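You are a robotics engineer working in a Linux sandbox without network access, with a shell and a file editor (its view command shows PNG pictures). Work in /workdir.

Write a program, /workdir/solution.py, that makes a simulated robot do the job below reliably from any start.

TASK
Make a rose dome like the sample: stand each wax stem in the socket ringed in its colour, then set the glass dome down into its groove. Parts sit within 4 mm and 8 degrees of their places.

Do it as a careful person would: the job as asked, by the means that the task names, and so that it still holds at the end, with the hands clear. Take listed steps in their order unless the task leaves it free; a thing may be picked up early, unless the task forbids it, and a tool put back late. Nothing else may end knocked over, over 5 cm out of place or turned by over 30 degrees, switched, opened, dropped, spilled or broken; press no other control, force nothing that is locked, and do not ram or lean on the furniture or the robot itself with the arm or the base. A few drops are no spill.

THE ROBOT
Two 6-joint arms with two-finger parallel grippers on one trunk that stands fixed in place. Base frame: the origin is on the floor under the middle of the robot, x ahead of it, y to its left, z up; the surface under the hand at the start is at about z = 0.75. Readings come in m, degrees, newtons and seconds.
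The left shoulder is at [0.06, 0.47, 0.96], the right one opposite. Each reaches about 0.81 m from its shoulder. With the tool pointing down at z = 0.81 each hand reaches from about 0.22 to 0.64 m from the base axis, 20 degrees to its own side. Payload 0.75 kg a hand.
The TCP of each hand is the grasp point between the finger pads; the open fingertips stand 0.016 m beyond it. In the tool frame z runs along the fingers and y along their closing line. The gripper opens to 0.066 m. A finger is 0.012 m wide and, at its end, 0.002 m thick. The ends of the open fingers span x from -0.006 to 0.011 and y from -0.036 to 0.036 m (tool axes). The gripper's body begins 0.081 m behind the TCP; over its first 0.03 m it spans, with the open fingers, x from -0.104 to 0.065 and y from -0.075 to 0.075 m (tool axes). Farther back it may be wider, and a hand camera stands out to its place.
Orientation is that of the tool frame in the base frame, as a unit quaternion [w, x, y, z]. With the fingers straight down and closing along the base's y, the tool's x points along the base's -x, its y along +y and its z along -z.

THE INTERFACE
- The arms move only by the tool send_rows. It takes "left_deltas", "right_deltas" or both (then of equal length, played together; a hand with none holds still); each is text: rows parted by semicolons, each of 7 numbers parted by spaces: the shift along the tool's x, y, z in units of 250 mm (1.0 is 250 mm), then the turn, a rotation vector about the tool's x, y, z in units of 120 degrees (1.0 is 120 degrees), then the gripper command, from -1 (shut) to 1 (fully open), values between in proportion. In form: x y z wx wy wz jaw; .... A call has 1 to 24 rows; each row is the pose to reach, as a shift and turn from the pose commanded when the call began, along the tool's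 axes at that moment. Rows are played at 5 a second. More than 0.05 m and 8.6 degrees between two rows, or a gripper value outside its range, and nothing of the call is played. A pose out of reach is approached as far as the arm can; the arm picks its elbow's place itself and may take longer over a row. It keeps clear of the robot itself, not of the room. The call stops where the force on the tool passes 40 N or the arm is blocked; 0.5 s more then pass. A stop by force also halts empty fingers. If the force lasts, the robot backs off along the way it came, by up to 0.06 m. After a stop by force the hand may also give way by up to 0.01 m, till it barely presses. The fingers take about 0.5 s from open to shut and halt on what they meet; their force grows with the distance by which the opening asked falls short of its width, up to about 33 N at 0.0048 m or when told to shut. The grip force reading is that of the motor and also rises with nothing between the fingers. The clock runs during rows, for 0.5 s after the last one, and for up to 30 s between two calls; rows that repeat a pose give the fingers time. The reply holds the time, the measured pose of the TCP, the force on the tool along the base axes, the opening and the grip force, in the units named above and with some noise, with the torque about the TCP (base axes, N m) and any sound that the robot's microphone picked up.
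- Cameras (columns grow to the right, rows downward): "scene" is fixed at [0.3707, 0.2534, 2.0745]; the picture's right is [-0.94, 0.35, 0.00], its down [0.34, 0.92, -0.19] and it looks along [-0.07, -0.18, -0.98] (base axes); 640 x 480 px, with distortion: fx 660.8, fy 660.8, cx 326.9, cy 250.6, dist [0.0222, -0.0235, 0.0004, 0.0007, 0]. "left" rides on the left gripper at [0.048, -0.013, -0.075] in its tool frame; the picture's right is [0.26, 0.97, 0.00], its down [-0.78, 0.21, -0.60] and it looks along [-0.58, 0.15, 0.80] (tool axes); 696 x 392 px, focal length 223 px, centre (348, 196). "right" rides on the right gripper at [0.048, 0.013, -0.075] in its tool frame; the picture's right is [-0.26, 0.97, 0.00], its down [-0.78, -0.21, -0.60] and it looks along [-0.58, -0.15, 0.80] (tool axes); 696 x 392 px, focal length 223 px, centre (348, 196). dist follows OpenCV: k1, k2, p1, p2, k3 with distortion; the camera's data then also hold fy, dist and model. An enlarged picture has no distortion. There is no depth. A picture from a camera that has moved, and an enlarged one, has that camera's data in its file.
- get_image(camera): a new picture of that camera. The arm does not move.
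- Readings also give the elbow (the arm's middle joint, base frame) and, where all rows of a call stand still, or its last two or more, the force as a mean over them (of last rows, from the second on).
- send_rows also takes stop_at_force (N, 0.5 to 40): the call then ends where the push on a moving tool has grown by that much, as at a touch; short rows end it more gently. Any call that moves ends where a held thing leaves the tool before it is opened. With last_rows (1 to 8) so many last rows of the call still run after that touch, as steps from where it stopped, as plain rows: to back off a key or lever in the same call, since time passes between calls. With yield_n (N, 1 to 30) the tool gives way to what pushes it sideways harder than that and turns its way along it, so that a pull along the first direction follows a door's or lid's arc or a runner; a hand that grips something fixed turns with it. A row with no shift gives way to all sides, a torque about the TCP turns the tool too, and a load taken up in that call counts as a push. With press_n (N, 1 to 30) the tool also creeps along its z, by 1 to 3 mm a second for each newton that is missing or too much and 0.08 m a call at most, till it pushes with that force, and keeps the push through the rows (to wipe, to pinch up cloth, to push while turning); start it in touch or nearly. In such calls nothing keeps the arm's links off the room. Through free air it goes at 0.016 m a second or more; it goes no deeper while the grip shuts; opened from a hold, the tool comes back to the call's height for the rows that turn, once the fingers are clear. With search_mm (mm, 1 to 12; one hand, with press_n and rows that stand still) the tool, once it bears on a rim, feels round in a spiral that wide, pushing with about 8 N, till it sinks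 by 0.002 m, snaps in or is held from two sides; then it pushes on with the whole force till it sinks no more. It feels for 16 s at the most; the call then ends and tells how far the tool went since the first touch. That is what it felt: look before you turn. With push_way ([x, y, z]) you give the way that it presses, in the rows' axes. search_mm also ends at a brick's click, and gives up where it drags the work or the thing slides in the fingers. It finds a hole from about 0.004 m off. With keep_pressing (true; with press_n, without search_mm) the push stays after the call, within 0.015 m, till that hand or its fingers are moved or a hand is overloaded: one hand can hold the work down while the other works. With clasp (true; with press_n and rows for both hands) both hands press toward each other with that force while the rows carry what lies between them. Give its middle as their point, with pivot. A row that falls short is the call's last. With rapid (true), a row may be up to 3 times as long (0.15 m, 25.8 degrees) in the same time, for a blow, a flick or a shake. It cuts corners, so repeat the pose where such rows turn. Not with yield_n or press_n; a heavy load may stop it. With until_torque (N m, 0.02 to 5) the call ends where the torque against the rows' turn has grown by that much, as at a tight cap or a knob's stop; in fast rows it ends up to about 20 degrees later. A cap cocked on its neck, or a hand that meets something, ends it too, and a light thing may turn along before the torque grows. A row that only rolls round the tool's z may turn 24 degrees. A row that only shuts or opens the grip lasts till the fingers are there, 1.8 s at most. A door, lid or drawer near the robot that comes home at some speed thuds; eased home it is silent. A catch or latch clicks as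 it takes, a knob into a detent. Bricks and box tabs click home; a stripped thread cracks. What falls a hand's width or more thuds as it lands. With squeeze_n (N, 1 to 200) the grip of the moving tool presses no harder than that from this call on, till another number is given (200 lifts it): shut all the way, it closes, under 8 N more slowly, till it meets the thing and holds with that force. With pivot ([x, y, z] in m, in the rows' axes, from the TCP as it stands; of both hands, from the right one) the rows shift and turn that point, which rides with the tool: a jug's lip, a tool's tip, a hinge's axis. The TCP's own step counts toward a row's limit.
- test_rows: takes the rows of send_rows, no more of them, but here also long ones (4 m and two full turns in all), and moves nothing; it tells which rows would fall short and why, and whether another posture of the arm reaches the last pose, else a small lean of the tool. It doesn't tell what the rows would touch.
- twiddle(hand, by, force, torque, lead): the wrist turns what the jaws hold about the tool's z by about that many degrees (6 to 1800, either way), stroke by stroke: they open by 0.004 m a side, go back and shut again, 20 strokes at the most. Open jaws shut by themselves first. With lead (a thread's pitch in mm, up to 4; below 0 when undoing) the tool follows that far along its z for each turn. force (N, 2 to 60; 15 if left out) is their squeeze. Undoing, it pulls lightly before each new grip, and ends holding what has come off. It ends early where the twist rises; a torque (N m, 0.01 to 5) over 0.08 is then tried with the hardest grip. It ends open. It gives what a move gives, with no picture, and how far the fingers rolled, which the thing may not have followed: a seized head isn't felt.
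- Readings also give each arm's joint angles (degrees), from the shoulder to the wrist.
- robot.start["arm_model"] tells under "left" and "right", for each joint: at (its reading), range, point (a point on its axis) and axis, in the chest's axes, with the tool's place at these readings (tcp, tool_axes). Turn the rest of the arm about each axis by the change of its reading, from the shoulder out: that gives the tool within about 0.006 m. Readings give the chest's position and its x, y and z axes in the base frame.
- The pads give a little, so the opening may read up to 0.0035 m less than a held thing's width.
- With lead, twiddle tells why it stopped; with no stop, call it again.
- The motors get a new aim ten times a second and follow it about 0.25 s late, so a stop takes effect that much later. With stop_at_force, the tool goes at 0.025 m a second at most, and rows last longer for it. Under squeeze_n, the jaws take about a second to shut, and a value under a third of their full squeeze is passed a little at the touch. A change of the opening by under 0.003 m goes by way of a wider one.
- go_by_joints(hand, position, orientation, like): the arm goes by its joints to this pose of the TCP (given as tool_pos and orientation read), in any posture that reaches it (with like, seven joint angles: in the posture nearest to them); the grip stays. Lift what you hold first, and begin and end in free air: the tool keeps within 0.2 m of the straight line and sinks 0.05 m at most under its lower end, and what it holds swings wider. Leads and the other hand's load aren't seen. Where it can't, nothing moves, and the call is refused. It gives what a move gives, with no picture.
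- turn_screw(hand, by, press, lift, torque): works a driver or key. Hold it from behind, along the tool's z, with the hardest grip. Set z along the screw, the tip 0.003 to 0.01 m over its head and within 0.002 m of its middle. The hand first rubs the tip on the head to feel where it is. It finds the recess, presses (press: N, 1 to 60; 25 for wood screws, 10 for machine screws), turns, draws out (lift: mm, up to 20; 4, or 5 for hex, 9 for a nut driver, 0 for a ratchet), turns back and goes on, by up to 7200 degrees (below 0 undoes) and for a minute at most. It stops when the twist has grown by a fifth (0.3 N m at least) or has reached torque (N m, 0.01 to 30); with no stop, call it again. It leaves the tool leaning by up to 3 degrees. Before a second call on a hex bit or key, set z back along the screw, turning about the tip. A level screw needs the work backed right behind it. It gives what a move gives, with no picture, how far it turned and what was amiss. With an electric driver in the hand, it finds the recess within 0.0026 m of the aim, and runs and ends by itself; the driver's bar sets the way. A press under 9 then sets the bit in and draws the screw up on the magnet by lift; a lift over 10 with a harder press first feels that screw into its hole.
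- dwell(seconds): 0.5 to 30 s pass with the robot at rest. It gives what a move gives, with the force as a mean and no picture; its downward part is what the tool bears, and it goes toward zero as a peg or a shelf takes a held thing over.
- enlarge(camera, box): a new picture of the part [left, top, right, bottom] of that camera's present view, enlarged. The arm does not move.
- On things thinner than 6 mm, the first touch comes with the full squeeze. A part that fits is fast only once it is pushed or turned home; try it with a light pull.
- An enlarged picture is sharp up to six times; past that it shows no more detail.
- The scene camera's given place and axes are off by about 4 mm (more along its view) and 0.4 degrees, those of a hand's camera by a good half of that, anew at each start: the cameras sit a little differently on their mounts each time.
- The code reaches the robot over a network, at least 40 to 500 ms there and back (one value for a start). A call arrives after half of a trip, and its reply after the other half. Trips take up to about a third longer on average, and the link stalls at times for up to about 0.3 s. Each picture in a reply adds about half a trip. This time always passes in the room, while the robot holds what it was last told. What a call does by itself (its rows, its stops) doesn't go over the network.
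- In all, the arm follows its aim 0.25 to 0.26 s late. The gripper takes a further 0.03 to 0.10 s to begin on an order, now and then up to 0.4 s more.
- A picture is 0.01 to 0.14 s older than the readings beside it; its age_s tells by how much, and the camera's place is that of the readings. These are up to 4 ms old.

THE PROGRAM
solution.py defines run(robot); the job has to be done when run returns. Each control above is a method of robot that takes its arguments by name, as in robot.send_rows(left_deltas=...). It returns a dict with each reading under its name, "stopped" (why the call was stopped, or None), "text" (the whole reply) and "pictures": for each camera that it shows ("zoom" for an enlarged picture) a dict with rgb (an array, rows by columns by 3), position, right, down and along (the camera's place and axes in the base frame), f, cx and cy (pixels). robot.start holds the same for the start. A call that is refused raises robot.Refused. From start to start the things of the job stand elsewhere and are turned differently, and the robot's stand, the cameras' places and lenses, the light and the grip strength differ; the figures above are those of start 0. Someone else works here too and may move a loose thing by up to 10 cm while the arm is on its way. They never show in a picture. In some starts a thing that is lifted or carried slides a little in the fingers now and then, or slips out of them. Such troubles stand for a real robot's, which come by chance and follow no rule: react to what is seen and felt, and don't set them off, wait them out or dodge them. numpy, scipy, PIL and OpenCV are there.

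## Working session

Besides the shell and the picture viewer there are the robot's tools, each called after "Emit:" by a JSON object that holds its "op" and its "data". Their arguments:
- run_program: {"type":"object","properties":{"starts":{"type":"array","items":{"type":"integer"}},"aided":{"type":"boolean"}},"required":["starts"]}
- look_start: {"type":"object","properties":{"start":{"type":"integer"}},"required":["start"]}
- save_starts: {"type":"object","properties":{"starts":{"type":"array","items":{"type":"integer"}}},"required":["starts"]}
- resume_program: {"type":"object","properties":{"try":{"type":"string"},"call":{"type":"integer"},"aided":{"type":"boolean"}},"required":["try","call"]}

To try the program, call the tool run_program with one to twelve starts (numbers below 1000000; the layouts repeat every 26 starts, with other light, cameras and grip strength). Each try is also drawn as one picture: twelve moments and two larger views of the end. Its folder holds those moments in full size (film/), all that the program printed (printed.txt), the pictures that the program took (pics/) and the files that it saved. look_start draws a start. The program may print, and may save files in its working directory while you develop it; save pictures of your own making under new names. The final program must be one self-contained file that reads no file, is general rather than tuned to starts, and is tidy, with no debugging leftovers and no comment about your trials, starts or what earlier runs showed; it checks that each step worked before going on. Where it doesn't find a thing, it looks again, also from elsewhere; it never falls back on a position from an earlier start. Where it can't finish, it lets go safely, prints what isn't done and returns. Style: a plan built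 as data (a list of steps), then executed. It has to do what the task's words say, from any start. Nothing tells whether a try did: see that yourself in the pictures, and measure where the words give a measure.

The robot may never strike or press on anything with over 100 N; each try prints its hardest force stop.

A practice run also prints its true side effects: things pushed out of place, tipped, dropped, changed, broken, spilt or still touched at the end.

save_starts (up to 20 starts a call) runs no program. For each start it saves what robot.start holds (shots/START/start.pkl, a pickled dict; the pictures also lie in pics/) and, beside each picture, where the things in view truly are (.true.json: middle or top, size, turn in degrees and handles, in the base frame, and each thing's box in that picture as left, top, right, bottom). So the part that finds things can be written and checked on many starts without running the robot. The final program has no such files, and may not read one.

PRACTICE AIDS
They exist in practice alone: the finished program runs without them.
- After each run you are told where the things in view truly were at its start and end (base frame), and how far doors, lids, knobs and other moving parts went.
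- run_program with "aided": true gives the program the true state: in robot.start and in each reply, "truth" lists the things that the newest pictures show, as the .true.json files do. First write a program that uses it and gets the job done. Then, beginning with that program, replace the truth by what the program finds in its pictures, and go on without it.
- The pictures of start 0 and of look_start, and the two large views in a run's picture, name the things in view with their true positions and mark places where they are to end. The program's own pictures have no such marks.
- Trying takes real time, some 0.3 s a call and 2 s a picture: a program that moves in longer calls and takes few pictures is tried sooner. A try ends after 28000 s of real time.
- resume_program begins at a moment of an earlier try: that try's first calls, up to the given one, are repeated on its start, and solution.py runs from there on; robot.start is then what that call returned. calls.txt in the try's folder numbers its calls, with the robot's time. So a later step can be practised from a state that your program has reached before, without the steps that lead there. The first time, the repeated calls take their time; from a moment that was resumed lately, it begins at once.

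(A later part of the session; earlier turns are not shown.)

View /workdir/dev/m.png

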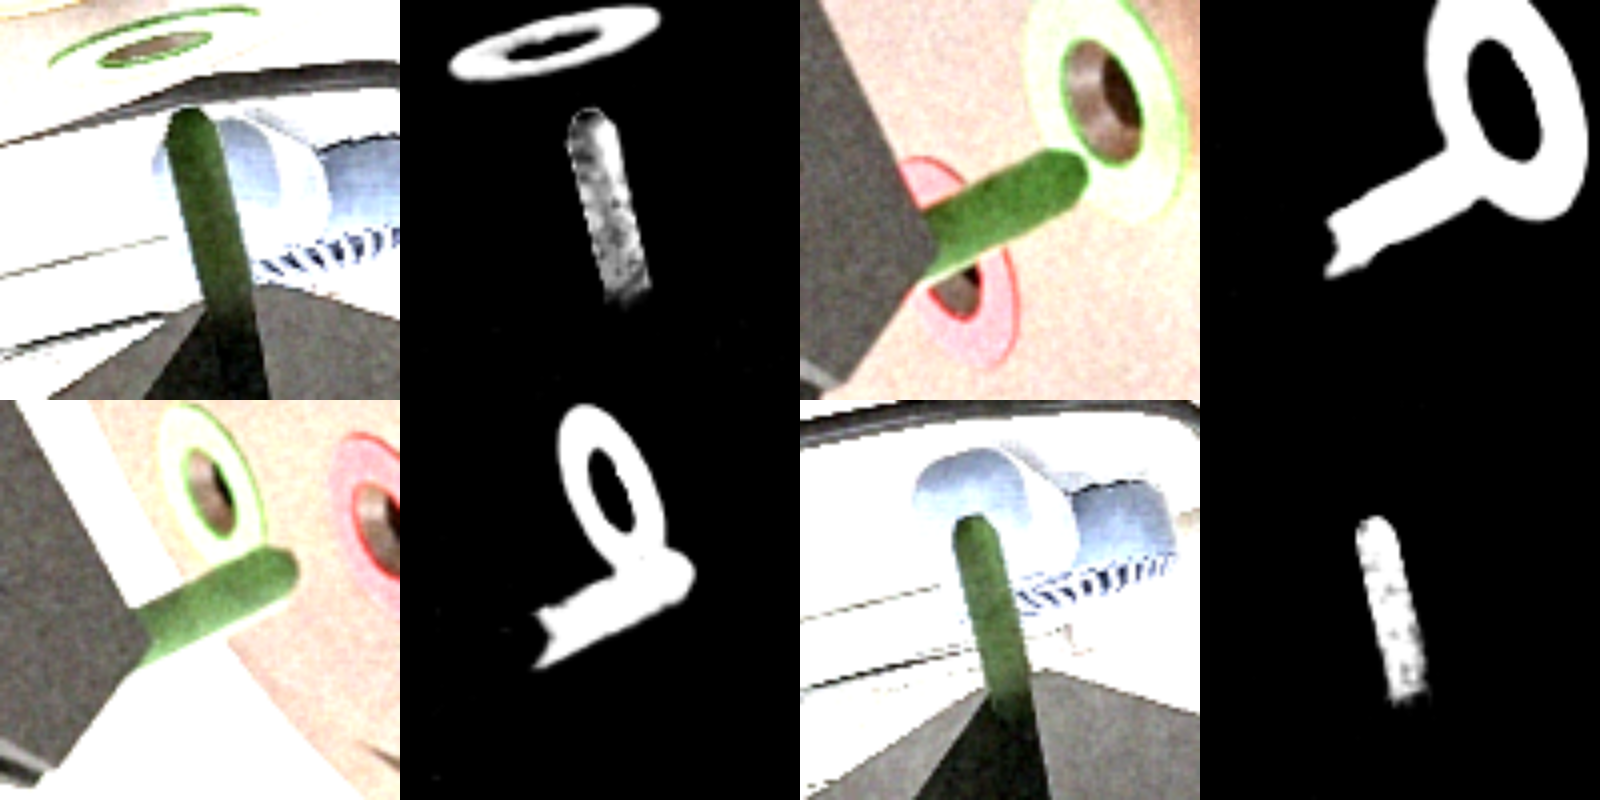

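```bash
cd /workdir && ls && ls src dev runs | head -100 && wc -l src/*.py && cat src/10_geometry.py src/20_arm.py
```

```text
dev
pics
runs
shots
solution.py
src
start0
dev:
a1.py
a2.py
a3.py
a4.py
a5.py
a6.py
a7.py
a8.py
a9.py
b1.py
b2.py
b3.py
base0.py
build.py
c1.py
c2.py
c3.py
c4.py
c5.py
cal.pkl
cal2.pkl
d1.py
fake.py
hook.py
m.png
m1.png
mont.py
ov0.png
ov1.png
ov2.png
overview.py
sets.pkl
sol.py
t.py
v.py
x_cal.py
x_one.py
x_survey.py

runs:
002_start1
004_start0
005_start0
005_start22
005_start9
006_start0
006_start1
006_start10
006_start11
006_start2
006_start3
006_start4
006_start5
006_start6
006_start7
006_start8
006_start9
007_start15
007_start17
007_start19
007_start2
007_start21
007_start3
008_start0
008_start17
008_start2

src:
10_geometry.py
20_arm.py
30_view.py
40_parts.py
50_survey.py
60_rig.py
70_grips.py
80_stems.py
  114 src/10_geometry.py
  278 src/20_arm.py
  224 src/30_view.py
  195 src/40_parts.py
   93 src/50_survey.py
  260 src/60_rig.py
  141 src/70_grips.py
  106 src/80_stems.py
 1411 total
"""Builds a rose dome: stands six wax stems in their sockets and sets the glass dome over them.

The arms are first calibrated on the plinth's coloured rings. Every part is then located
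in several pictures before it is gripped, located again in the fingers, steered into
its place by sight and checked there. Units are metres and radians.
"""
import itertools
from dataclasses import dataclass, replace

import cv2
import numpy as np
from scipy.spatial.distance import cdist
from scipy.spatial.transform import Rotation

rad, deg, norm = np.radians, np.degrees, np.linalg.norm

TABLE = 0.75
UP = np.array([0.0, 0.0, 1.0])


class Setback(Exception):
    """An action did not have the effect it should have had."""


# ---------------------------------------------------------------- geometry

def unit(v):
    return v / np.maximum(norm(v, axis=-1, keepdims=True), 1e-12)


def angle_between(a, b):
    return np.arccos(np.clip(np.sum(unit(a) * unit(b), axis=-1), -1, 1))


def heading(angle):
    return np.stack([np.cos(angle), np.sin(angle), np.zeros_like(angle)], axis=-1)


def direction(bearing, rise):
    return heading(bearing) * np.cos(rise)[..., None] + UP * np.sin(rise)[..., None]


def rot_y(angle):
    c, s = np.cos(angle), np.sin(angle)
    return np.array([[c, 0, s], [0, 1.0, 0], [-s, 0, c]])


def rot_z(angle):
    c, s = np.cos(angle), np.sin(angle)
    return np.array([[c, -s, 0], [s, c, 0], [0, 0, 1.0]])


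def rot(vector):
    return cv2.Rodrigues(np.array(vector, float))[0]


def rotvec(matrix):
    return Rotation.from_matrix(matrix).as_rotvec()


def swing(a, b):
    """The smallest rotation that takes direction a to direction b."""
    return rot(unit(np.cross(a, b)) * angle_between(a, b))


def axes_from(z, toward_x):
    """Rotations with the given z axes and their x axes as near to `toward_x` as can be."""
    y = unit(np.cross(z, toward_x))
    return np.stack([np.cross(y, z), y, np.broadcast_to(z, y.shape)], axis=-1)


def pose(rotation=np.eye(3), position=(0, 0, 0)):
    """A 4 x 4 transform, or a stack of them."""
    rotation, position = np.asarray(rotation), np.asarray(position)
    out = np.zeros(np.broadcast_shapes(rotation.shape[:-2], position.shape[:-1]) + (4, 4))
    out[..., :3, :3], out[..., :3, 3], out[..., 3, 3] = rotation, position, 1
    return out


def inverse(frame):
    return np.linalg.inv(frame)


def apply(frame, points):
    """Points (n x 3) carried by a transform, or by each of a stack."""
    return points @ np.swapaxes(frame[..., :3, :3], -1, -2) + frame[..., None, :3, 3]


def shifted(frame, shift):
    return pose(frame[..., :3, :3], frame[..., :3, 3] + shift)


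def turned_about(point, rotation):
    return pose(rotation, point - rotation @ point)


def blend(a, b, share):
    """The pose a share of the way from a to b."""
    turn = rot(rotvec(a[:3, :3].T @ b[:3, :3]) * share)
    return pose(a[:3, :3] @ turn, a[:3, 3] + (b[:3, 3] - a[:3, 3]) * share)


def circle(radius, height, count):
    return radius * heading(np.arange(count) * 2 * np.pi / count) + height * UP


def grid(*values):
    """Every combination of the values, one to a row."""
    return np.array(list(itertools.product(*values)), float)


def ramp(x, zero, one):
    return np.clip((x - zero) / (one - zero), 0, 1)


# ---------------------------------------------------------------- arms

UPPER_ARM = np.array([0.05955, 0.0, 0.3])
FOREARM = 0.3
WRIST_TO_TCP = 0.1998
JOINT_LOW = rad([-175, -104, 2, -175, -105, -175])
JOINT_HIGH = rad([175, 70, 165, 175, 126, 175])
FULL_OPENING = 0.066
HAND_LENS = (222.8, 348.0, 196.0, (696, 392))

# Expected size of each error that calibration finds: joint zeros, camera shift and
# turn, base shift and turn, joint flex per N m.
ERROR_SIZE = np.array([rad(2.5)] * 6 + [0.003] * 3 + [rad(0.3)] * 3
                      + [0.012, 0.012, 0.003] + [rad(0.3), rad(0.3), rad(0.6)] + [0.002] * 6)


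def finger_section(depth, opening, counts=(2, 2)):
    """Points over the cross-section of the finger at +y, some depth behind its end."""
    return grid(np.linspace(-0.0049 - min(0.4 * depth, 0.03), 0.005 + min(0.29 * depth, 0.021), counts[0]),
                opening / 2 + np.linspace(0.1 * depth - 0.0003, 0.0012 + min(0.47 * depth, 0.0265),
                                          counts[1]), [-depth])


def finger_solids(opening):
    corners = np.vstack([finger_section(depth, opening) for depth in (0, 0.056, 0.072)])
    return [corners, corners * [1, -1, 1]]


def balls(points, radius):
    """Spheres, as rows of x, y, z and radius."""
    return np.concatenate([points, np.broadcast_to(radius, points.shape[:-1])[..., None]], axis=-1)


def hand_balls(opening):
    """Spheres that cover a hand, in its tip frame."""
    def box(*spans):
        return grid(*(np.linspace(low, high, (high - low) // 25 + 2) / 1000 for low, high in spans))

    finger = np.vstack([balls(finger_section(depth, opening, (3 + (depth > 0.02), 2)), 0.07 * depth)
                        for depth in (0, 0.005, 0.011, 0.018, 0.026, 0.036, 0.047, 0.06, 0.075)])
    body = np.vstack([box((-36, 22), (-71, 71), (-111, -91)), box((-115, -50), (-18, 18), (-149, -112)),
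                      box((40, 56), (-21, 21), (-105, -89))])
    wrist = np.outer([-0.13, -0.16, -0.19, -0.215], UP)
    return np.vstack([finger, finger * [1, -1, 1, 1], balls(body, 0.011), balls(wrist, 0.045)])


class Arm:
    """One arm. Its `tip` frame has the tool's axes and lies midway between the fingers' ends."""

    def __init__(self, robot, name):
        self.robot, self.name = robot, name
        self.side = side = 1 if name == "right" else -1
        start = robot.start
        self.shoulder = np.round(np.add(start["chest position"],
                                        start["arm_model"][name]["point"][1]), 3)
        axes = [[-0.2566 * side, 0.9665, 0], [-0.7752, -0.2058 * side, -0.5973],
                [-0.5773, -0.1532 * side, 0.802]]
        self.mount = pose(rot(rotvec(np.transpose(axes))), [0.0477, 0.0127 * side, -0.0747])
        self.tip_mount = pose(position=[0.0039, 0, 0.015])
        self.errors = np.zeros(len(ERROR_SIZE))
        self.jaw = start[name + "_opening"]
        self.load = np.zeros((0, 4))
        self.moving = False
        self.read(start)
        self.command = self.links(self.q)[0]

    # Kinematics

    def links(self, q):
        """The nominal tool pose, and a point on and the direction of each joint's axis."""
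        turret = rot_z(self.side * q[0])
        elbow = self.shoulder + turret @ rot_y(q[1]) @ UPPER_ARM
        forearm = turret @ rot_y(q[1] + q[2])
        wrist = elbow + FOREARM * forearm[:, 2]
        rolled = forearm @ rot_z(self.side * q[3])
        tool = rolled @ rot_y(q[4]) @ rot_z(self.side * q[5])
        points = np.array([self.shoulder, self.shoulder, elbow, wrist, wrist, wrist])
        axes = np.array([self.side * UP, turret[:, 1], turret[:, 1], self.side * forearm[:, 2],
                         rolled[:, 1], self.side * tool[:, 2]])
        return pose(tool, wrist + WRIST_TO_TCP * tool[:, 2]), points, axes

    def gravity(self, q):
        """The torque that the arm's own weight puts on each joint."""
        tool, points, axes = self.links(q)
        shoulder, elbow, wrist = points[1:4]
        mass = np.array([0, 0.8, 0.32, 0.41, 0.12, 0.6])
        centre = np.array([shoulder, 0.3 * shoulder + 0.7 * elbow, 0.65 * elbow + 0.35 * wrist,
                           0.16 * elbow + 0.84 * wrist, wrist + 0.045 * tool[:3, 2],
                           tool[:3] @ [-0.012, 0, -0.095, 1]])
        carried = np.triu(np.ones((6, 6))) * mass
        lever = carried @ centre - carried.sum(1)[:, None] * points
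        return 9.81 * (lever[:, 0] * axes[:, 1] - lever[:, 1] * axes[:, 0])

    def friction(self, q):
        """Middle and half width of the band, about its command, in which each joint can rest."""
        torque = self.gravity(q)
        sag = np.array([0, 0.1, 0, 0.05, 0, 0]) + torque * [0, 0.162, 0.115, 0.95, 0.3, 0]
        band = np.array([0.19, 0.5, 0.62, 0.25, 0.23, 0.3]) + abs(torque) * [0, 0.055, 0, 0, 0, 0]
        return rad(sag), rad(band)

    def base(self, errors):
        return shifted(turned_about(self.shoulder, rot(errors[15:18])), errors[12:15])

    def tool_at(self, q, errors):
        return self.base(errors) @ self.links(q + errors[:6] + errors[18:] * self.gravity(q))[0]

    def camera_mount(self, errors):
        return pose(rot(errors[9:12]) @ self.mount[:3, :3], self.mount[:3, 3] + errors[6:9])

    def tip_at(self, q):
        return self.tool_at(q, self.errors) @ self.tip_mount

    @property
    def tip(self):
        return self.tip_at(self.q)

    @property
    def eye(self):
        """The camera's pose in the tip frame."""
        return inverse(self.tip_mount) @ self.camera_mount(self.errors)

    def postures(self, tips):
        """For a stack of tip poses, the joint angles with the wrist bent either way
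        (n x 2 x 6); NaN where out of reach. Flex is left out."""
        tools = inverse(self.base(self.errors)) @ tips @ inverse(self.tip_mount)
        wrist = tools[:, :3, 3] - WRIST_TO_TCP * tools[:, :3, 2] - self.shoulder
        upper, crank = norm(UPPER_ARM), np.arctan2(UPPER_ARM[0], UPPER_ARM[2])
        span = norm(wrist, axis=1)
        span = np.where((span < upper + FOREARM - 1e-4) & (span > 0.15), span, np.nan)
        bearing = np.arctan2(wrist[:, 1], wrist[:, 0])
        dip = np.arctan2(norm(wrist[:, :2], axis=1), wrist[:, 2])
        lift = dip - np.arccos((upper**2 + span**2 - FOREARM**2) / (2 * upper * span)) - crank
        pitch = dip + np.arccos((FOREARM**2 + span**2 - upper**2) / (2 * FOREARM * span))
        along = heading(bearing) * np.sin(pitch)[:, None] + UP * np.cos(pitch)[:, None]
        across = heading(bearing + np.pi / 2)
        m = np.stack([np.cross(across, along), across, along], axis=1) @ tools[:, :3, :3]
        q = np.stack([np.stack([self.side * bearing, lift, pitch - lift,
                                self.side * np.arctan2(way * m[:, 1, 2], way * m[:, 0, 2]),
                                way * np.arccos(np.clip(m[:, 2, 2], -1, 1)),
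                                self.side * np.arctan2(way * m[:, 2, 1], -way * m[:, 2, 0])], axis=1)
                      for way in (1, -1)], axis=1) - self.errors[:6]
        inside = np.all((q > JOINT_LOW + rad(3)) & (q < JOINT_HIGH - rad(3)), axis=2)
        return np.where(inside[..., None], q, np.nan)

    def joints_for(self, tip, near):
        """The joint readings nearest to `near` that give this tip pose."""
        options = [q for q in self.postures(tip[None])[0] if np.isfinite(q[0])]
        if not options:
            raise Setback(f"the {self.name} arm cannot reach a pose")
        q = min(options, key=lambda q: norm(q - near))
        return q - self.errors[18:] * self.gravity(q)

    def body(self, tips, opening=None, load=None):
        """For a stack of tip poses, spheres that cover the hand, its load and the arm."""
        hand = np.vstack([hand_balls(self.opening if opening is None else opening),
                          self.load if load is None else load])
        wrist = tips[:, :3, 3] - (WRIST_TO_TCP + self.tip_mount[2, 3]) * tips[:, :3, 2]
        span = wrist - self.shoulder
        bend = np.sqrt(np.maximum(FOREARM**2 - np.sum(span**2, axis=1, keepdims=True) / 4, 0))
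        elbow = self.shoulder + span / 2 + bend * unit(np.cross(np.cross(span, UP), span))
        limbs = np.concatenate([np.linspace(wrist, elbow, 8, axis=1)[:, 1:],
                                np.linspace(elbow, self.shoulder, 6, axis=1)[:, 1:4]], axis=1)
        return np.concatenate([balls(apply(tips, hand[:, :3]), hand[:, 3]), balls(limbs, 0.058)], axis=1)

    def calibrate(self, sightings, plinth):
        """Fits the arm's errors to (joint readings, plinth pose as the camera saw it) pairs, and
        tells by how much each sighting is then missed."""
        def misses(x):
            errors, rows = x * ERROR_SIZE, []
            for q, seen in sightings:
                expected = inverse(self.tool_at(q, errors) @ self.camera_mount(errors)) @ plinth
                turn = cv2.Rodrigues(expected[:3, :3] @ seen[:3, :3].T)[0].ravel()
                rows += [(expected - seen)[:3, 3] / [0.00025, 0.00025, 0.0004], turn / rad([0.15, 0.15, 0.07])]
            return np.concatenate(rows)

        x, _, gaps = solve(misses, len(ERROR_SIZE), rounds=10)
        self.errors = x * ERROR_SIZE
        return 0.00025 * norm(gaps.reshape(-1, 6)[:, :3], axis=1)

    # Motion

    def read(self, reply):
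        """Takes over the readings, sharpening the joint angles with the finer positions."""
        q = rad(np.delete(reply[self.name + "_joint angles"], 2))
        tool, points, axes = self.links(q)
        at_tool = np.cross(axes, tool[:3, 3] - points).T
        at_elbow = np.cross(axes, points[2] - points).T * [1, 1, 0, 0, 0, 0]
        slopes = np.vstack([at_tool / 1e-4, at_elbow / 2.5e-4, np.eye(6) / rad(0.04)])
        gaps = np.concatenate([(reply[self.name + "_tool_pos"] - tool[:3, 3]) / 1e-4,
                               (reply[self.name + "_elbow"] - points[2]) / 2.5e-4, np.zeros(6)])
        self.q = q + np.linalg.lstsq(slopes, gaps, rcond=None)[0]
        self.opening = reply[self.name + "_opening"]

    def play(self, commands, jaws=None, **options):
        """Sends commanded tool poses as rows."""
        jaws = [self.jaw] * len(commands) if jaws is None else jaws
        for first in range(0, len(commands), 24):
            origin, rows = inverse(self.command), []
            for self.command, self.jaw in zip(commands[first:first + 24], jaws[first:]):
                step = origin @ self.command
                row = [*step[:3, 3] / 0.25, *rotvec(step[:3, :3]) / rad(120),
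                       np.clip(2 * self.jaw / FULL_OPENING - 1, -1, 1)]
                rows.append(" ".join(f"{x:.6f}" for x in row))
            reply = self.robot.send_rows(**{self.name + "_deltas": "; ".join(rows)}, **options)
            self.take_reply(reply)

    def take_reply(self, reply):
        self.read(reply)
        self.moving = True
        if reply["stopped"]:
            self.command = self.links(self.q - self.friction(self.q)[0])[0]
            raise Setback(f"the {self.name} arm was stopped: {reply['stopped']}")

    def swing_to(self, q):
        """A long move through free air, by the joints."""
        sag, band = self.friction(q)
        aim = q - sag + 0.7 * band * np.sign(q - self.q)
        command = self.links(aim)[0]
        x, y, z, w = Rotation.from_matrix(command[:3, :3]).as_quat().tolist()
        try:
            reply = self.robot.go_by_joints(hand=self.name, position=command[:3, 3].tolist(),
                                            orientation=[w, x, y, z],
                                            like=np.insert(deg(aim), 2, 0).tolist())
        except self.robot.Refused as refusal:
            raise Setback(f"the {self.name} arm would not move: {refusal}") from None
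        self.command = command
        self.take_reply(reply)

    def rest(self):
        """Lets the arm come to rest, if it has moved since it last did."""
        if self.moving:
            self.read(self.robot.dwell(seconds=0.5))
            self.moving = False

    def follow(self, path, trim=0.0):
        """Runs through joint angles, leading each moving joint by its friction."""
        commands, last, before = [], self.command, self.q
        travel = np.sum(np.abs(np.diff([self.q, *path], axis=0)), axis=0)
        for q in path:
            sag, band = self.friction(q)
            lead = np.sign(q - before) * ramp(travel, rad(0.01), rad(0.03))
            command = self.links(q - sag + lead * (band + trim))[0]
            step = inverse(last) @ command
            parts = int(max(norm(step[:3, 3]) / 0.045, norm(rotvec(step[:3, :3])) / rad(8))) + 1
            commands += [blend(last, command, (k + 1) / parts) for k in range(parts)]
            last, before = command, q
        self.play(commands)

    def glide(self, target, speed=0.06):
        """Moves the tip along a straight line, easing in and out."""
        origin = self.tip
        way = max(norm(target[:3, 3] - origin[:3, 3]),
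                  0.1 * norm(rotvec(origin[:3, :3].T @ target[:3, :3])))
        count = int(np.ceil(5 * way / speed)) + 2
        path = [self.q]
        for share in np.sin(np.linspace(0, np.pi / 2, count + 1)[1:]) ** 1.5:
            path.append(self.joints_for(blend(origin, target, share), path[-1]))
            if np.max(abs(path[-1] - path[-2])) > rad(40):
                raise Setback(f"the {self.name} wrist would have to flip")
        self.follow(path[1:])

    def settle(self, target, tolerance=0.0006, point=np.zeros(3), rounds=4):
        """Corrects what friction has left, until a point of the tip frame is in its place."""
        trim, last = np.zeros(6), np.zeros(6)
        for _ in range(rounds):
            self.rest()
            if norm(((self.tip - target) @ [*point, 1])[:3]) < tolerance:
                return
            gap = self.joints_for(target, self.q) - self.q
            trim = np.where(gap * last > 0, trim + 0.7 * np.minimum(abs(gap), rad(0.2)), 0)
            self.follow([self.q + share * gap for share in (0.3, 0.75, 1)], trim)
            last = gap

    def set_jaw(self, width, rows=1, **options):
        widths = np.linspace(self.jaw, width, rows + 1)[1:]
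        self.play([self.command] * rows, list(widths), **options)
```

```bash
cd /workdir && cat src/30_view.py src/40_parts.py
```

```text
# ---------------------------------------------------------------- pictures

class View:
    """A picture with its camera's pose. `field(name)` tells, from 0 to 1, how much each
    pixel looks like that material."""

    def __init__(self, rgb, camera, f, cx, cy):
        self.rgb, self.camera, self.f, self.centre = rgb, camera, f, np.array([cx, cy]) - 0.5
        self.seen = np.ones(rgb.shape[:2], np.float32)
        self.fields = {}

    @property
    def origin(self):
        return self.camera[:3, 3]

    def project(self, points, camera=None):
        camera = self.camera if camera is None else camera
        local = (points - camera[:3, 3]) @ camera[:3, :3]
        return self.centre + self.f * local[..., :2] / np.maximum(local[..., 2:], 1e-3)

    def rays(self, pixels):
        flat = (np.asarray(pixels, float) - self.centre) / self.f
        return unit(flat @ self.camera[:3, :2].T + self.camera[:3, 2])

    def on_level(self, pixels, height):
        rays = self.rays(pixels)
        return self.origin + rays * ((height - self.origin[2]) / rays[..., 2])[..., None]

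    def scale(self, point):
        """Pixels per metre at a point."""
        return self.f / max((point - self.origin) @ self.camera[:3, 2], 0.02)

    def around(self, pixel, half):
        """The square part of this view around a pixel."""
        left, top = np.maximum(np.round(pixel).astype(int) - half, 0)
        return View(self.rgb[top:top + 2 * half, left:left + 2 * half], self.camera, self.f,
                    *(self.centre + 0.5 - [left, top]))

    def field(self, name, blur=0.0):
        key = name, round(blur, 1)
        if key not in self.fields:
            self.fields[key] = (cv2.GaussianBlur(self.field(name), (0, 0), key[1]) if key[1]
                                else self.material(name).astype(np.float32))
        return self.fields[key]

    def material(self, name):
        image = cv2.GaussianBlur(self.rgb, (0, 0), 0.7)
        light = image.max(axis=2)
        red, green, blue = np.moveaxis(np.log(image + 8), 2, 0)
        rg, gb = red - green, green - blue
        return {
            "green": lambda: ramp(rg, -0.02, -0.17) * ramp(gb, 0.05, 0.2) * ramp(light, 15, 30),
            "red": lambda: ramp(rg, 0.55, 0.85) * ramp(gb, 0.9, 0.6),
            "yellow": lambda: (ramp(gb, 0.55, 0.8) * ramp(rg, 0.6, 0.45) * ramp(rg, -0.05, 0.05)
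                               * ramp(light, 50, 90)),
            "pink": lambda: (ramp(rg, 0.15, 0.3) * ramp(gb, 0.1, 0.0) * ramp(rg, 1.0, 0.8)
                             * ramp(light, 70, 120)),
            "gold": lambda: ramp(gb, 0.5, 0.9) * ramp(rg, 0.0, 0.1),
            "wood": lambda: ramp(gb, 0.15, 0.3) * ramp(rg, 0.05, 0.12) * ramp(light, 90, 120),
            "brown": lambda: ramp(rg + gb, 0.05, 0.22) * ramp(rg, 0, 0.07) * ramp(light, 160, 120),
            "pale": lambda: ramp(rg + gb, 0.18, 0.1) * ramp(light, 120, 150),
            "shade": lambda: -red,
        }[name]()

    def hide(self, pieces, margin=2):
        """Marks what lies behind these convex solids as not seen."""
        for corners in pieces:
            outline = cv2.convexHull(np.round(self.project(corners)).astype(np.int32))
            cv2.fillConvexPoly(self.seen, outline, 0)
            cv2.polylines(self.seen, [outline], True, 0, 2 * margin + 1)

    def find_edges(self, name, pixels, outward, reach):
        """Along each outward normal, where the material ends, and how clearly."""
        steps = np.arange(-reach - 3, reach + 3.01, 0.5)
        track = pixels[:, None] + outward[:, None] * steps[:, None]
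        kernel = -np.arange(-6, 7) * np.exp(-np.arange(-6, 7) ** 2 / 18)
        kernel = (kernel / kernel[:6].sum()).astype(np.float32)
        drop = cv2.filter2D(sample(self.field(name), track), -1, kernel[None])
        drop *= cv2.erode(sample(self.seen, track), np.ones((1, 11), np.uint8))
        drop, steps = drop[:, 5:-5], steps[5:-5]
        best = np.argmax((drop * (1 - 0.3 * (steps / reach) ** 2))[:, 1:-1], axis=1) + 1
        before, peak, after = (drop[np.arange(len(best)), best + k] for k in (-1, 0, 1))
        fine = np.clip(0.5 * (before - after) / np.minimum(before - 2 * peak + after, -1e-6), -1, 1)
        return pixels + outward * (steps[best] + 0.5 * fine)[:, None], peak


def sample(image, pixels):
    """Bilinear values of an image; zero outside it."""
    flat = pixels.reshape(-1, 2).astype(np.float32)
    grid = np.resize(flat, (len(flat) // 1024 + 1, 1024, 2))
    return cv2.remap(image, grid, None, cv2.INTER_LINEAR).ravel()[:len(flat)].reshape(pixels.shape[:-1])


def outline(view, corners, spacing):
    """Points along the outline of a convex solid in a view, and their outward normals there."""
    pixels = view.project(corners)
    order = cv2.convexHull(pixels.astype(np.float32), returnPoints=False).ravel()
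    ends = np.roll(order, -1)
    sides = pixels[ends] - pixels[order]
    run = np.concatenate([[0], np.cumsum(norm(sides, axis=1))])
    at = np.linspace(0, run[-1], int(np.clip(run[-1] / spacing, 16, 400)), endpoint=False)
    side = np.searchsorted(run, at, side="right") - 1
    share = ((at - run[side]) / (run[side + 1] - run[side]))[:, None]
    points = corners[order[side]] * (1 - share) + corners[ends[side]] * share
    normals = unit(sides[side][:, ::-1] * [1, -1])
    return points, normals * np.sign(np.sum((view.project(points) - pixels.mean(0)) * normals))


def best_shift(view, marks, reach):
    """The shift in the picture, within `reach` pixels, that best lays weighted marks on their
    materials; marks are (material, pixels, weight)."""
    reach = int(reach)
    total = np.zeros((2 * reach + 1, 2 * reach + 1), np.float32)
    for name, pixels, weight in marks:
        padded = np.pad(view.field(name, 1.5), 2 * reach + 1)
        for u, v in np.round(pixels).astype(int) + reach + 1:
            window = padded[max(v, 0):max(v + 2 * reach + 1, 0), max(u, 0):max(u + 2 * reach + 1, 0)]
            if window.shape == total.shape:
                total += weight / len(pixels) * window
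    row, column = np.unravel_index(np.argmax(total), total.shape)
    return np.array([column, row]) - reach, total[row, column]


def solve(residuals, count, rounds=6):
    """Robust least squares over unknowns that each have a unit Gaussian prior. Gives the
    unknowns, their covariance and the residuals."""
    x = np.zeros(count)
    for index in range(rounds):
        gap = residuals(x)
        if index % 2 == 0:
            slopes = np.stack([(residuals(x + 1e-4 * e) - gap) / 1e-4 for e in np.eye(count)], axis=1)
        width = max(1.5, 2 * np.median(abs(gap))) if len(gap) else 1
        weighted = slopes.T / (1 + (gap / width) ** 2)
        stiffness = weighted @ slopes + np.eye(count)
        x = x - np.linalg.solve(stiffness, weighted @ gap + x)
    return x, np.linalg.inv(stiffness), residuals(x)


class Eyes:
    """Takes pictures, balances their colours and gives them their calibrated poses."""

    def __init__(self, robot, arms):
        self.robot, self.arms = robot, arms
        picture = robot.start["pictures"]["scene"]
        axes = np.stack([picture["right"], picture["down"], picture["along"]], axis=1)
        self.scene_pose = pose(rot(rotvec(axes)), picture["position"])
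        self.scene_lens = picture["f"], picture["cx"], picture["cy"], picture["rgb"].shape[1::-1]
        self.whites = {name: [] for name in ("scene", *arms)}

    def pose_and_lens(self, name):
        for arm in self.arms.values():
            arm.rest()
        if name == "scene":
            return self.scene_pose, self.scene_lens
        return self.arms[name].tip @ self.arms[name].eye, HAND_LENS

    def balance(self, name, view):
        """Scales a view's colours so that the table top is a light grey."""
        rows, columns = np.nonzero(view.seen[::4, ::4])
        ahead = view.on_level(4 * np.stack([columns, rows], axis=1), TABLE)[:, 0] > 0.33
        pixels = view.rgb[4 * rows[ahead], 4 * columns[ahead]]
        light = pixels.max(axis=1)
        pale = pixels[(pixels.min(axis=1) > 0.72 * light) & (light > 110)]
        gain = 1.0
        if len(pale) > 1000:
            gain = 200 / np.median(pale[:, 1])
            pale = pale[pale.max(axis=1) < 250]
        if len(pale) > 1000:
            self.whites[name].append(np.median(pale / pale[:, 1:2], axis=0))
        view.rgb *= gain / np.median(self.whites[name] or [np.ones(3)], axis=0)

    def crop(self, name, box):
        """An enlarged view of a box in a camera's picture."""
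        picture = self.robot.enlarge(camera=name, box=[int(round(x)) for x in box])["pictures"]["zoom"]
        view = View(picture["rgb"].astype(np.float32), self.pose_and_lens(name)[0],
                    picture["f"], picture["cx"], picture["cy"])
        if name in self.arms:
            arm = self.arms[name]
            view.hide([apply(arm.tip, piece) for piece in finger_solids(arm.opening)])
        self.balance(name, view)
        return view

    def look(self, name, points, margin):
        """The closest view that holds these points with a margin around them."""
        camera, (f, cx, cy, size) = self.pose_and_lens(name)
        local = apply(inverse(camera), np.atleast_2d(points))
        depth = np.maximum(local[:, 2:], 0.02)
        pixels, pad = [cx, cy] + f * local[:, :2] / depth, f * margin / depth
        low, high = np.clip([(pixels - pad).min(0), (pixels + pad).max(0)], 0, size)
        half = np.clip(np.max((high - low) / size), 1 / 6, 1) * np.array(size) / 2
        middle = np.clip((low + high) / 2, half, size - half)
        return self.crop(name, [*(middle - half), *(middle + half)])

    def tiles(self, name):
        """The whole picture of a camera as four enlarged views."""
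        size = np.array(self.pose_and_lens(name)[1][3])
        return [self.crop(name, [*(size * corner), *(size * np.add(corner, 0.525))])
                for corner in itertools.product((0, 0.475), repeat=2)]


MAP_CORNER, MAP_SIZE, MAP_LEVEL = np.array([0.85, 0.65]), (1200, 720), TABLE + 0.008


def top_view(tiles):
    """Views taken from one place, joined into a view straight down with a millimetre to the pixel."""
    origin = tiles[0].origin
    camera = pose([[0, -1, 0], [-1, 0, 0], [0, 0, -1]], origin)
    centre = 1000 * (MAP_CORNER - origin[:2])[::-1]
    view = View(np.zeros(MAP_SIZE[::-1] + (3,), np.float32), camera,
                1000 * (origin[2] - MAP_LEVEL), *centre)
    view.seen[:] = 0
    ground = view.on_level(np.stack(np.meshgrid(*map(np.arange, MAP_SIZE)), axis=-1), MAP_LEVEL)
    layers = []
    for tile in tiles:
        source = tile.project(ground).astype(np.float32)
        layers.append((cv2.remap(tile.seen, source, None, cv2.INTER_LINEAR) > 0.999,
                       cv2.remap(tile.rgb, source, None, cv2.INTER_LINEAR)))
    for covered, rgb in sorted(layers, key=lambda layer: -layer[0].sum()):
        shared, new = covered & (view.seen > 0), covered & (view.seen == 0)
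        gain = np.median((view.rgb[shared] + 1) / (rgb[shared] + 1)) if shared.sum() > 200 else 1
        view.rgb[new], view.seen[new] = gain * rgb[new], 1
    return view



# ---------------------------------------------------------------- parts

def lathe(profile, count=32):
    """The corners of a solid of revolution, from (radius, height) pairs in millimetres."""
    return np.vstack([circle(radius / 1000, height / 1000, count) for radius, height in profile])


@dataclass
class Piece:
    """A convex solid of one material. Between the heights in `span` its outline is true to
    `rough`, and shows as a step of at least `clarity` in the material's field."""
    material: str
    corners: np.ndarray
    rough: float = 0.0002
    span: tuple = (-1.0, 1.0)
    clarity: float = 0.35


@dataclass(eq=False)
class Stem:
    """A wax stem. Its frame lies at the foot, with z toward the head."""
    colour: str
    frame: np.ndarray

    @property
    def foot(self):
        return self.frame[:3, 3]

    @property
    def axis(self):
        return self.frame[:3, 2]

    @property
    def ends(self):
        return self.foot + np.outer([0, STEM_LENGTH[self.colour]], self.axis)

    @property
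    def middle(self):
        return self.ends.mean(axis=0)


def axis_frame(origin, axis):
    return pose(swing(UP, axis), origin)


# The plinth's frame lies in the middle of its top face, with x toward the red socket.
PLINTH_HEIGHT, PLINTH_RADIUS, GROOVE_DEPTH, SOCKET_DEPTH = 0.028, 0.058, 0.018, 0.020
SOCKETS = {name: (colour, radius * heading(rad(angle))) for name, colour, radius, angle in [
    ("red rose", "red", 0.020, 0), ("yellow rose", "yellow", 0.020, 120),
    ("pink rose", "pink", 0.020, 240), ("left sprig", "green", 0.027, 60),
    ("front sprig", "green", 0.027, 180), ("right sprig", "green", 0.027, 300)]}
RINGS = [Piece(colour, place + circle(0.0072, 0, 32)) for colour, place in SOCKETS.values()]
PLINTH_BODY = Piece("brown", lathe([(57.1, -25.65), (58, -10.85), (56.2, -8.95), (39, 0)], 72),
                    0.0003, span=(-1, -0.008))

# The dome's frame lies in the middle of its rim.
DOME_RADIUS, KNOB_HEIGHT, KNOB_RADIUS = 0.047, 0.152, 0.0123
GLASS = Piece("shade", lathe([(47, 0), (47, 95), (45, 107), (39, 118), (29, 127), (14, 133)], 64),
              0.0007, clarity=0.04)
KNOB = Piece("gold", lathe([(9, 140), (12.3, 145), (12.3, 159), (8, 165), (2, 167)]), 0.001)

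BLOCK_SIZE = np.array([0.17, 0.11, 0.025])
BLOCK = Piece("wood", BLOCK_SIZE * list(itertools.product((-0.5, 0.5), (-0.5, 0.5), (0, 1))), 0.001)

STALK_RADIUS = 0.002
STEM_LENGTH = {"green": 0.062, "yellow": 0.070, "pink": 0.092, "red": 0.114}
ROSE_HEAD = np.array([(4, -24.5), (7.5, -23), (10.5, -19), (13, -13), (15, -6), (9, 0)])
SPRIG_LEAVES = np.array([(3, 27), (7, 34), (10, 42), (10, 48), (4.5, 55), (1, 62)])


def head_profile(colour):
    return SPRIG_LEAVES if colour == "green" else ROSE_HEAD + [0, 1000 * STEM_LENGTH[colour]]


def head_middle(colour):
    return STEM_LENGTH[colour] - (0.019 if colour == "green" else 0.011)


def bare_length(colour):
    return 0.026 if colour == "green" else STEM_LENGTH[colour] - 0.031


def lying_slope(colour):
    """How steeply a stem rises from foot to head when it lies on a level surface."""
    radius, height = head_profile(colour).T / 1000
    return np.arctan(np.max((radius - STALK_RADIUS) / height))


def stem_pieces(colour):
    stalk = lathe([(1.3, 0), (2, 1), (2, 1000 * head_middle(colour))], 16)
    return [Piece("green", stalk, span=(-1, bare_length(colour) - 0.001)),
            Piece(colour, lathe(head_profile(colour)), 0.003 if colour == "green" else 0.0012,
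                  span=(bare_length(colour) + 0.01, 1))]


def stem_scores(view, colour, heads, axes, blur):
    """How well a stem, at each of these head places and directions, explains a view: up to 1
    for the head, and 1 for every 30 mm of stalk that shows as a thin green line."""
    def cover(material, marks):
        pixels = view.project(feet[:, None] + marks @ plane)
        return sample(view.field(material, blur), pixels), sample(view.seen, pixels)

    feet, across = heads - head_middle(colour) * axes, np.cross(axes, unit(heads - view.origin))
    plane = np.stack([axes, unit(across)], axis=1)
    flank = [0, STALK_RADIUS + 0.002 + blur]
    blur = np.round(blur * view.scale(heads.mean(axis=0)))

    stalk = np.outer(np.arange(0.001, bare_length(colour), 0.002), [1, 0])
    line, seen = cover("green", stalk)
    line = line - (cover("green", stalk + flank)[0] + cover("green", stalk - flank)[0]) / 2
    score = np.sum((line - 0.12) * seen, axis=1) * norm(across, axis=1) * 0.002 / 0.03

    head = head_profile(colour)[1:5, ::-1] / 1000
    inner = np.vstack([head * [1, share] for share in (-0.55, 0, 0.55)])
    outer = np.vstack([(head + [0, 0.005]) * [1, side] for side in (-1, 1)]
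                      + [[STEM_LENGTH[colour] + 0.005, 0]] * 2)
    for marks, weight in (inner, 1.0), (outer, -0.6):
        share, seen = cover(colour, marks)
        score += weight * np.mean(share * seen + 0.25 * (1 - seen), axis=1)
    return score


def search_stem(views, stem, shift, turn):
    """The stem's best place near a guess, by a random search that narrows round by round."""
    random = np.random.default_rng(0)
    heads, axes = (stem.foot + head_middle(stem.colour) * stem.axis)[None], stem.axis[None]
    for share, blur in (1, 0.003), (0.45, 0.002), (0.2, 0.002), (0.1, 0.001), (0.04, 0.001):
        parents = random.integers(len(heads), size=1500)
        noise = share * random.normal(size=(2, 1500, 3)) * random.random((2, 1500, 1)) * 1.5
        heads = np.vstack([heads, heads[parents] + shift * noise[0]])
        axes = np.vstack([axes, unit(axes[parents] + turn * noise[1])])
        scores = sum(stem_scores(view, stem.colour, heads, axes, blur) for view in views)
        best = np.argsort(-scores)[:25]
        heads, axes = heads[best], axes[best]
    return Stem(stem.colour, axis_frame(heads[0] - head_middle(stem.colour) * axes[0], axes[0]))


@dataclass
class Fit:
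    """A fitted frame. `support` is, for each view and piece, the share of the visible outline
    that was found; `doubt` is the uncertainty of the frame's origin."""
    frame: np.ndarray
    support: np.ndarray
    doubt: float


def match_outline(view, piece, frame, reach):
    """Rows of (point of the piece, edge found for it, normal / tolerance), and how many
    points were looked for."""
    scale = view.scale(frame[:3, 3])
    points, normals = outline(view, apply(frame, piece.corners), max(3.0, 0.0012 * scale))
    pixels, points = view.project(points), apply(inverse(frame), points)
    wanted = ((points[:, 2] > piece.span[0]) & (points[:, 2] < piece.span[1])
              & (sample(view.seen, pixels) > 0.99))
    edges, clarity = view.find_edges(piece.material, pixels, normals, max(2.5, round(reach * scale)))
    rows = np.hstack([points, edges, normals / np.hypot(0.7, piece.rough * scale)])
    return rows[wanted & (clarity > piece.clarity)], wanted.sum()


def fit_outline(views, pieces, guess, shift, turn, reaches=(0.003, 0.002, 0.0012), slack=0.0003):
    """Moves a frame, by about `shift` and `turn` in its own axes, until the pieces' outlines lie
    on the edges in the views. Each view may be off by `slack`."""
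    def moved(x):
        return guess @ pose(rot(x[3:6] * turn), x[:3] * shift)

    def misses(x, k, rows):
        offset = x[6 + 2 * k:8 + 2 * k] * slack * views[k].scale(guess[:3, 3])
        pixels = views[k].project(apply(moved(x), rows[:, :3])) + offset
        return np.sum((pixels - rows[:, 3:5]) * rows[:, 5:], axis=1)

    x = np.zeros(6 + 2 * len(views))
    for reach in reaches:
        matches = [[match_outline(view, piece, moved(x), reach + piece.rough) for piece in pieces]
                   for view in views]
        tables = [np.vstack([rows for rows, _ in match]) for match in matches]
        x, spread, _ = solve(lambda x: np.concatenate(
            [misses(x, k, rows) for k, rows in enumerate(tables)]), len(x))
    support = [[np.sum(abs(misses(x, k, rows)) < 2) / max(count, 8) for rows, count in match]
               for k, match in enumerate(matches)]
    return Fit(moved(x), np.array(support), norm(np.sqrt(np.diag(spread)[:3]) * shift))


def align_plinth(view, guess, reach):
    """The plinth's frame, moved across the view by up to `reach` so that rings and body lie on
    their colours, and a score for that."""
    def marks(material, points, weight):
        return material, view.project(apply(guess, points)), weight

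    scale = view.scale(guess[:3, 3])
    shift, score = best_shift(view, [marks(colour, place + circle(0.0055, 0, 10), 1 / 6)
                                     for colour, place in SOCKETS.values()]
                              + [marks("brown", circle(0.053, -0.009, 24), 0.5)], reach * scale)
    return shifted(guess, view.camera[:3, :2] @ shift / scale), score
```

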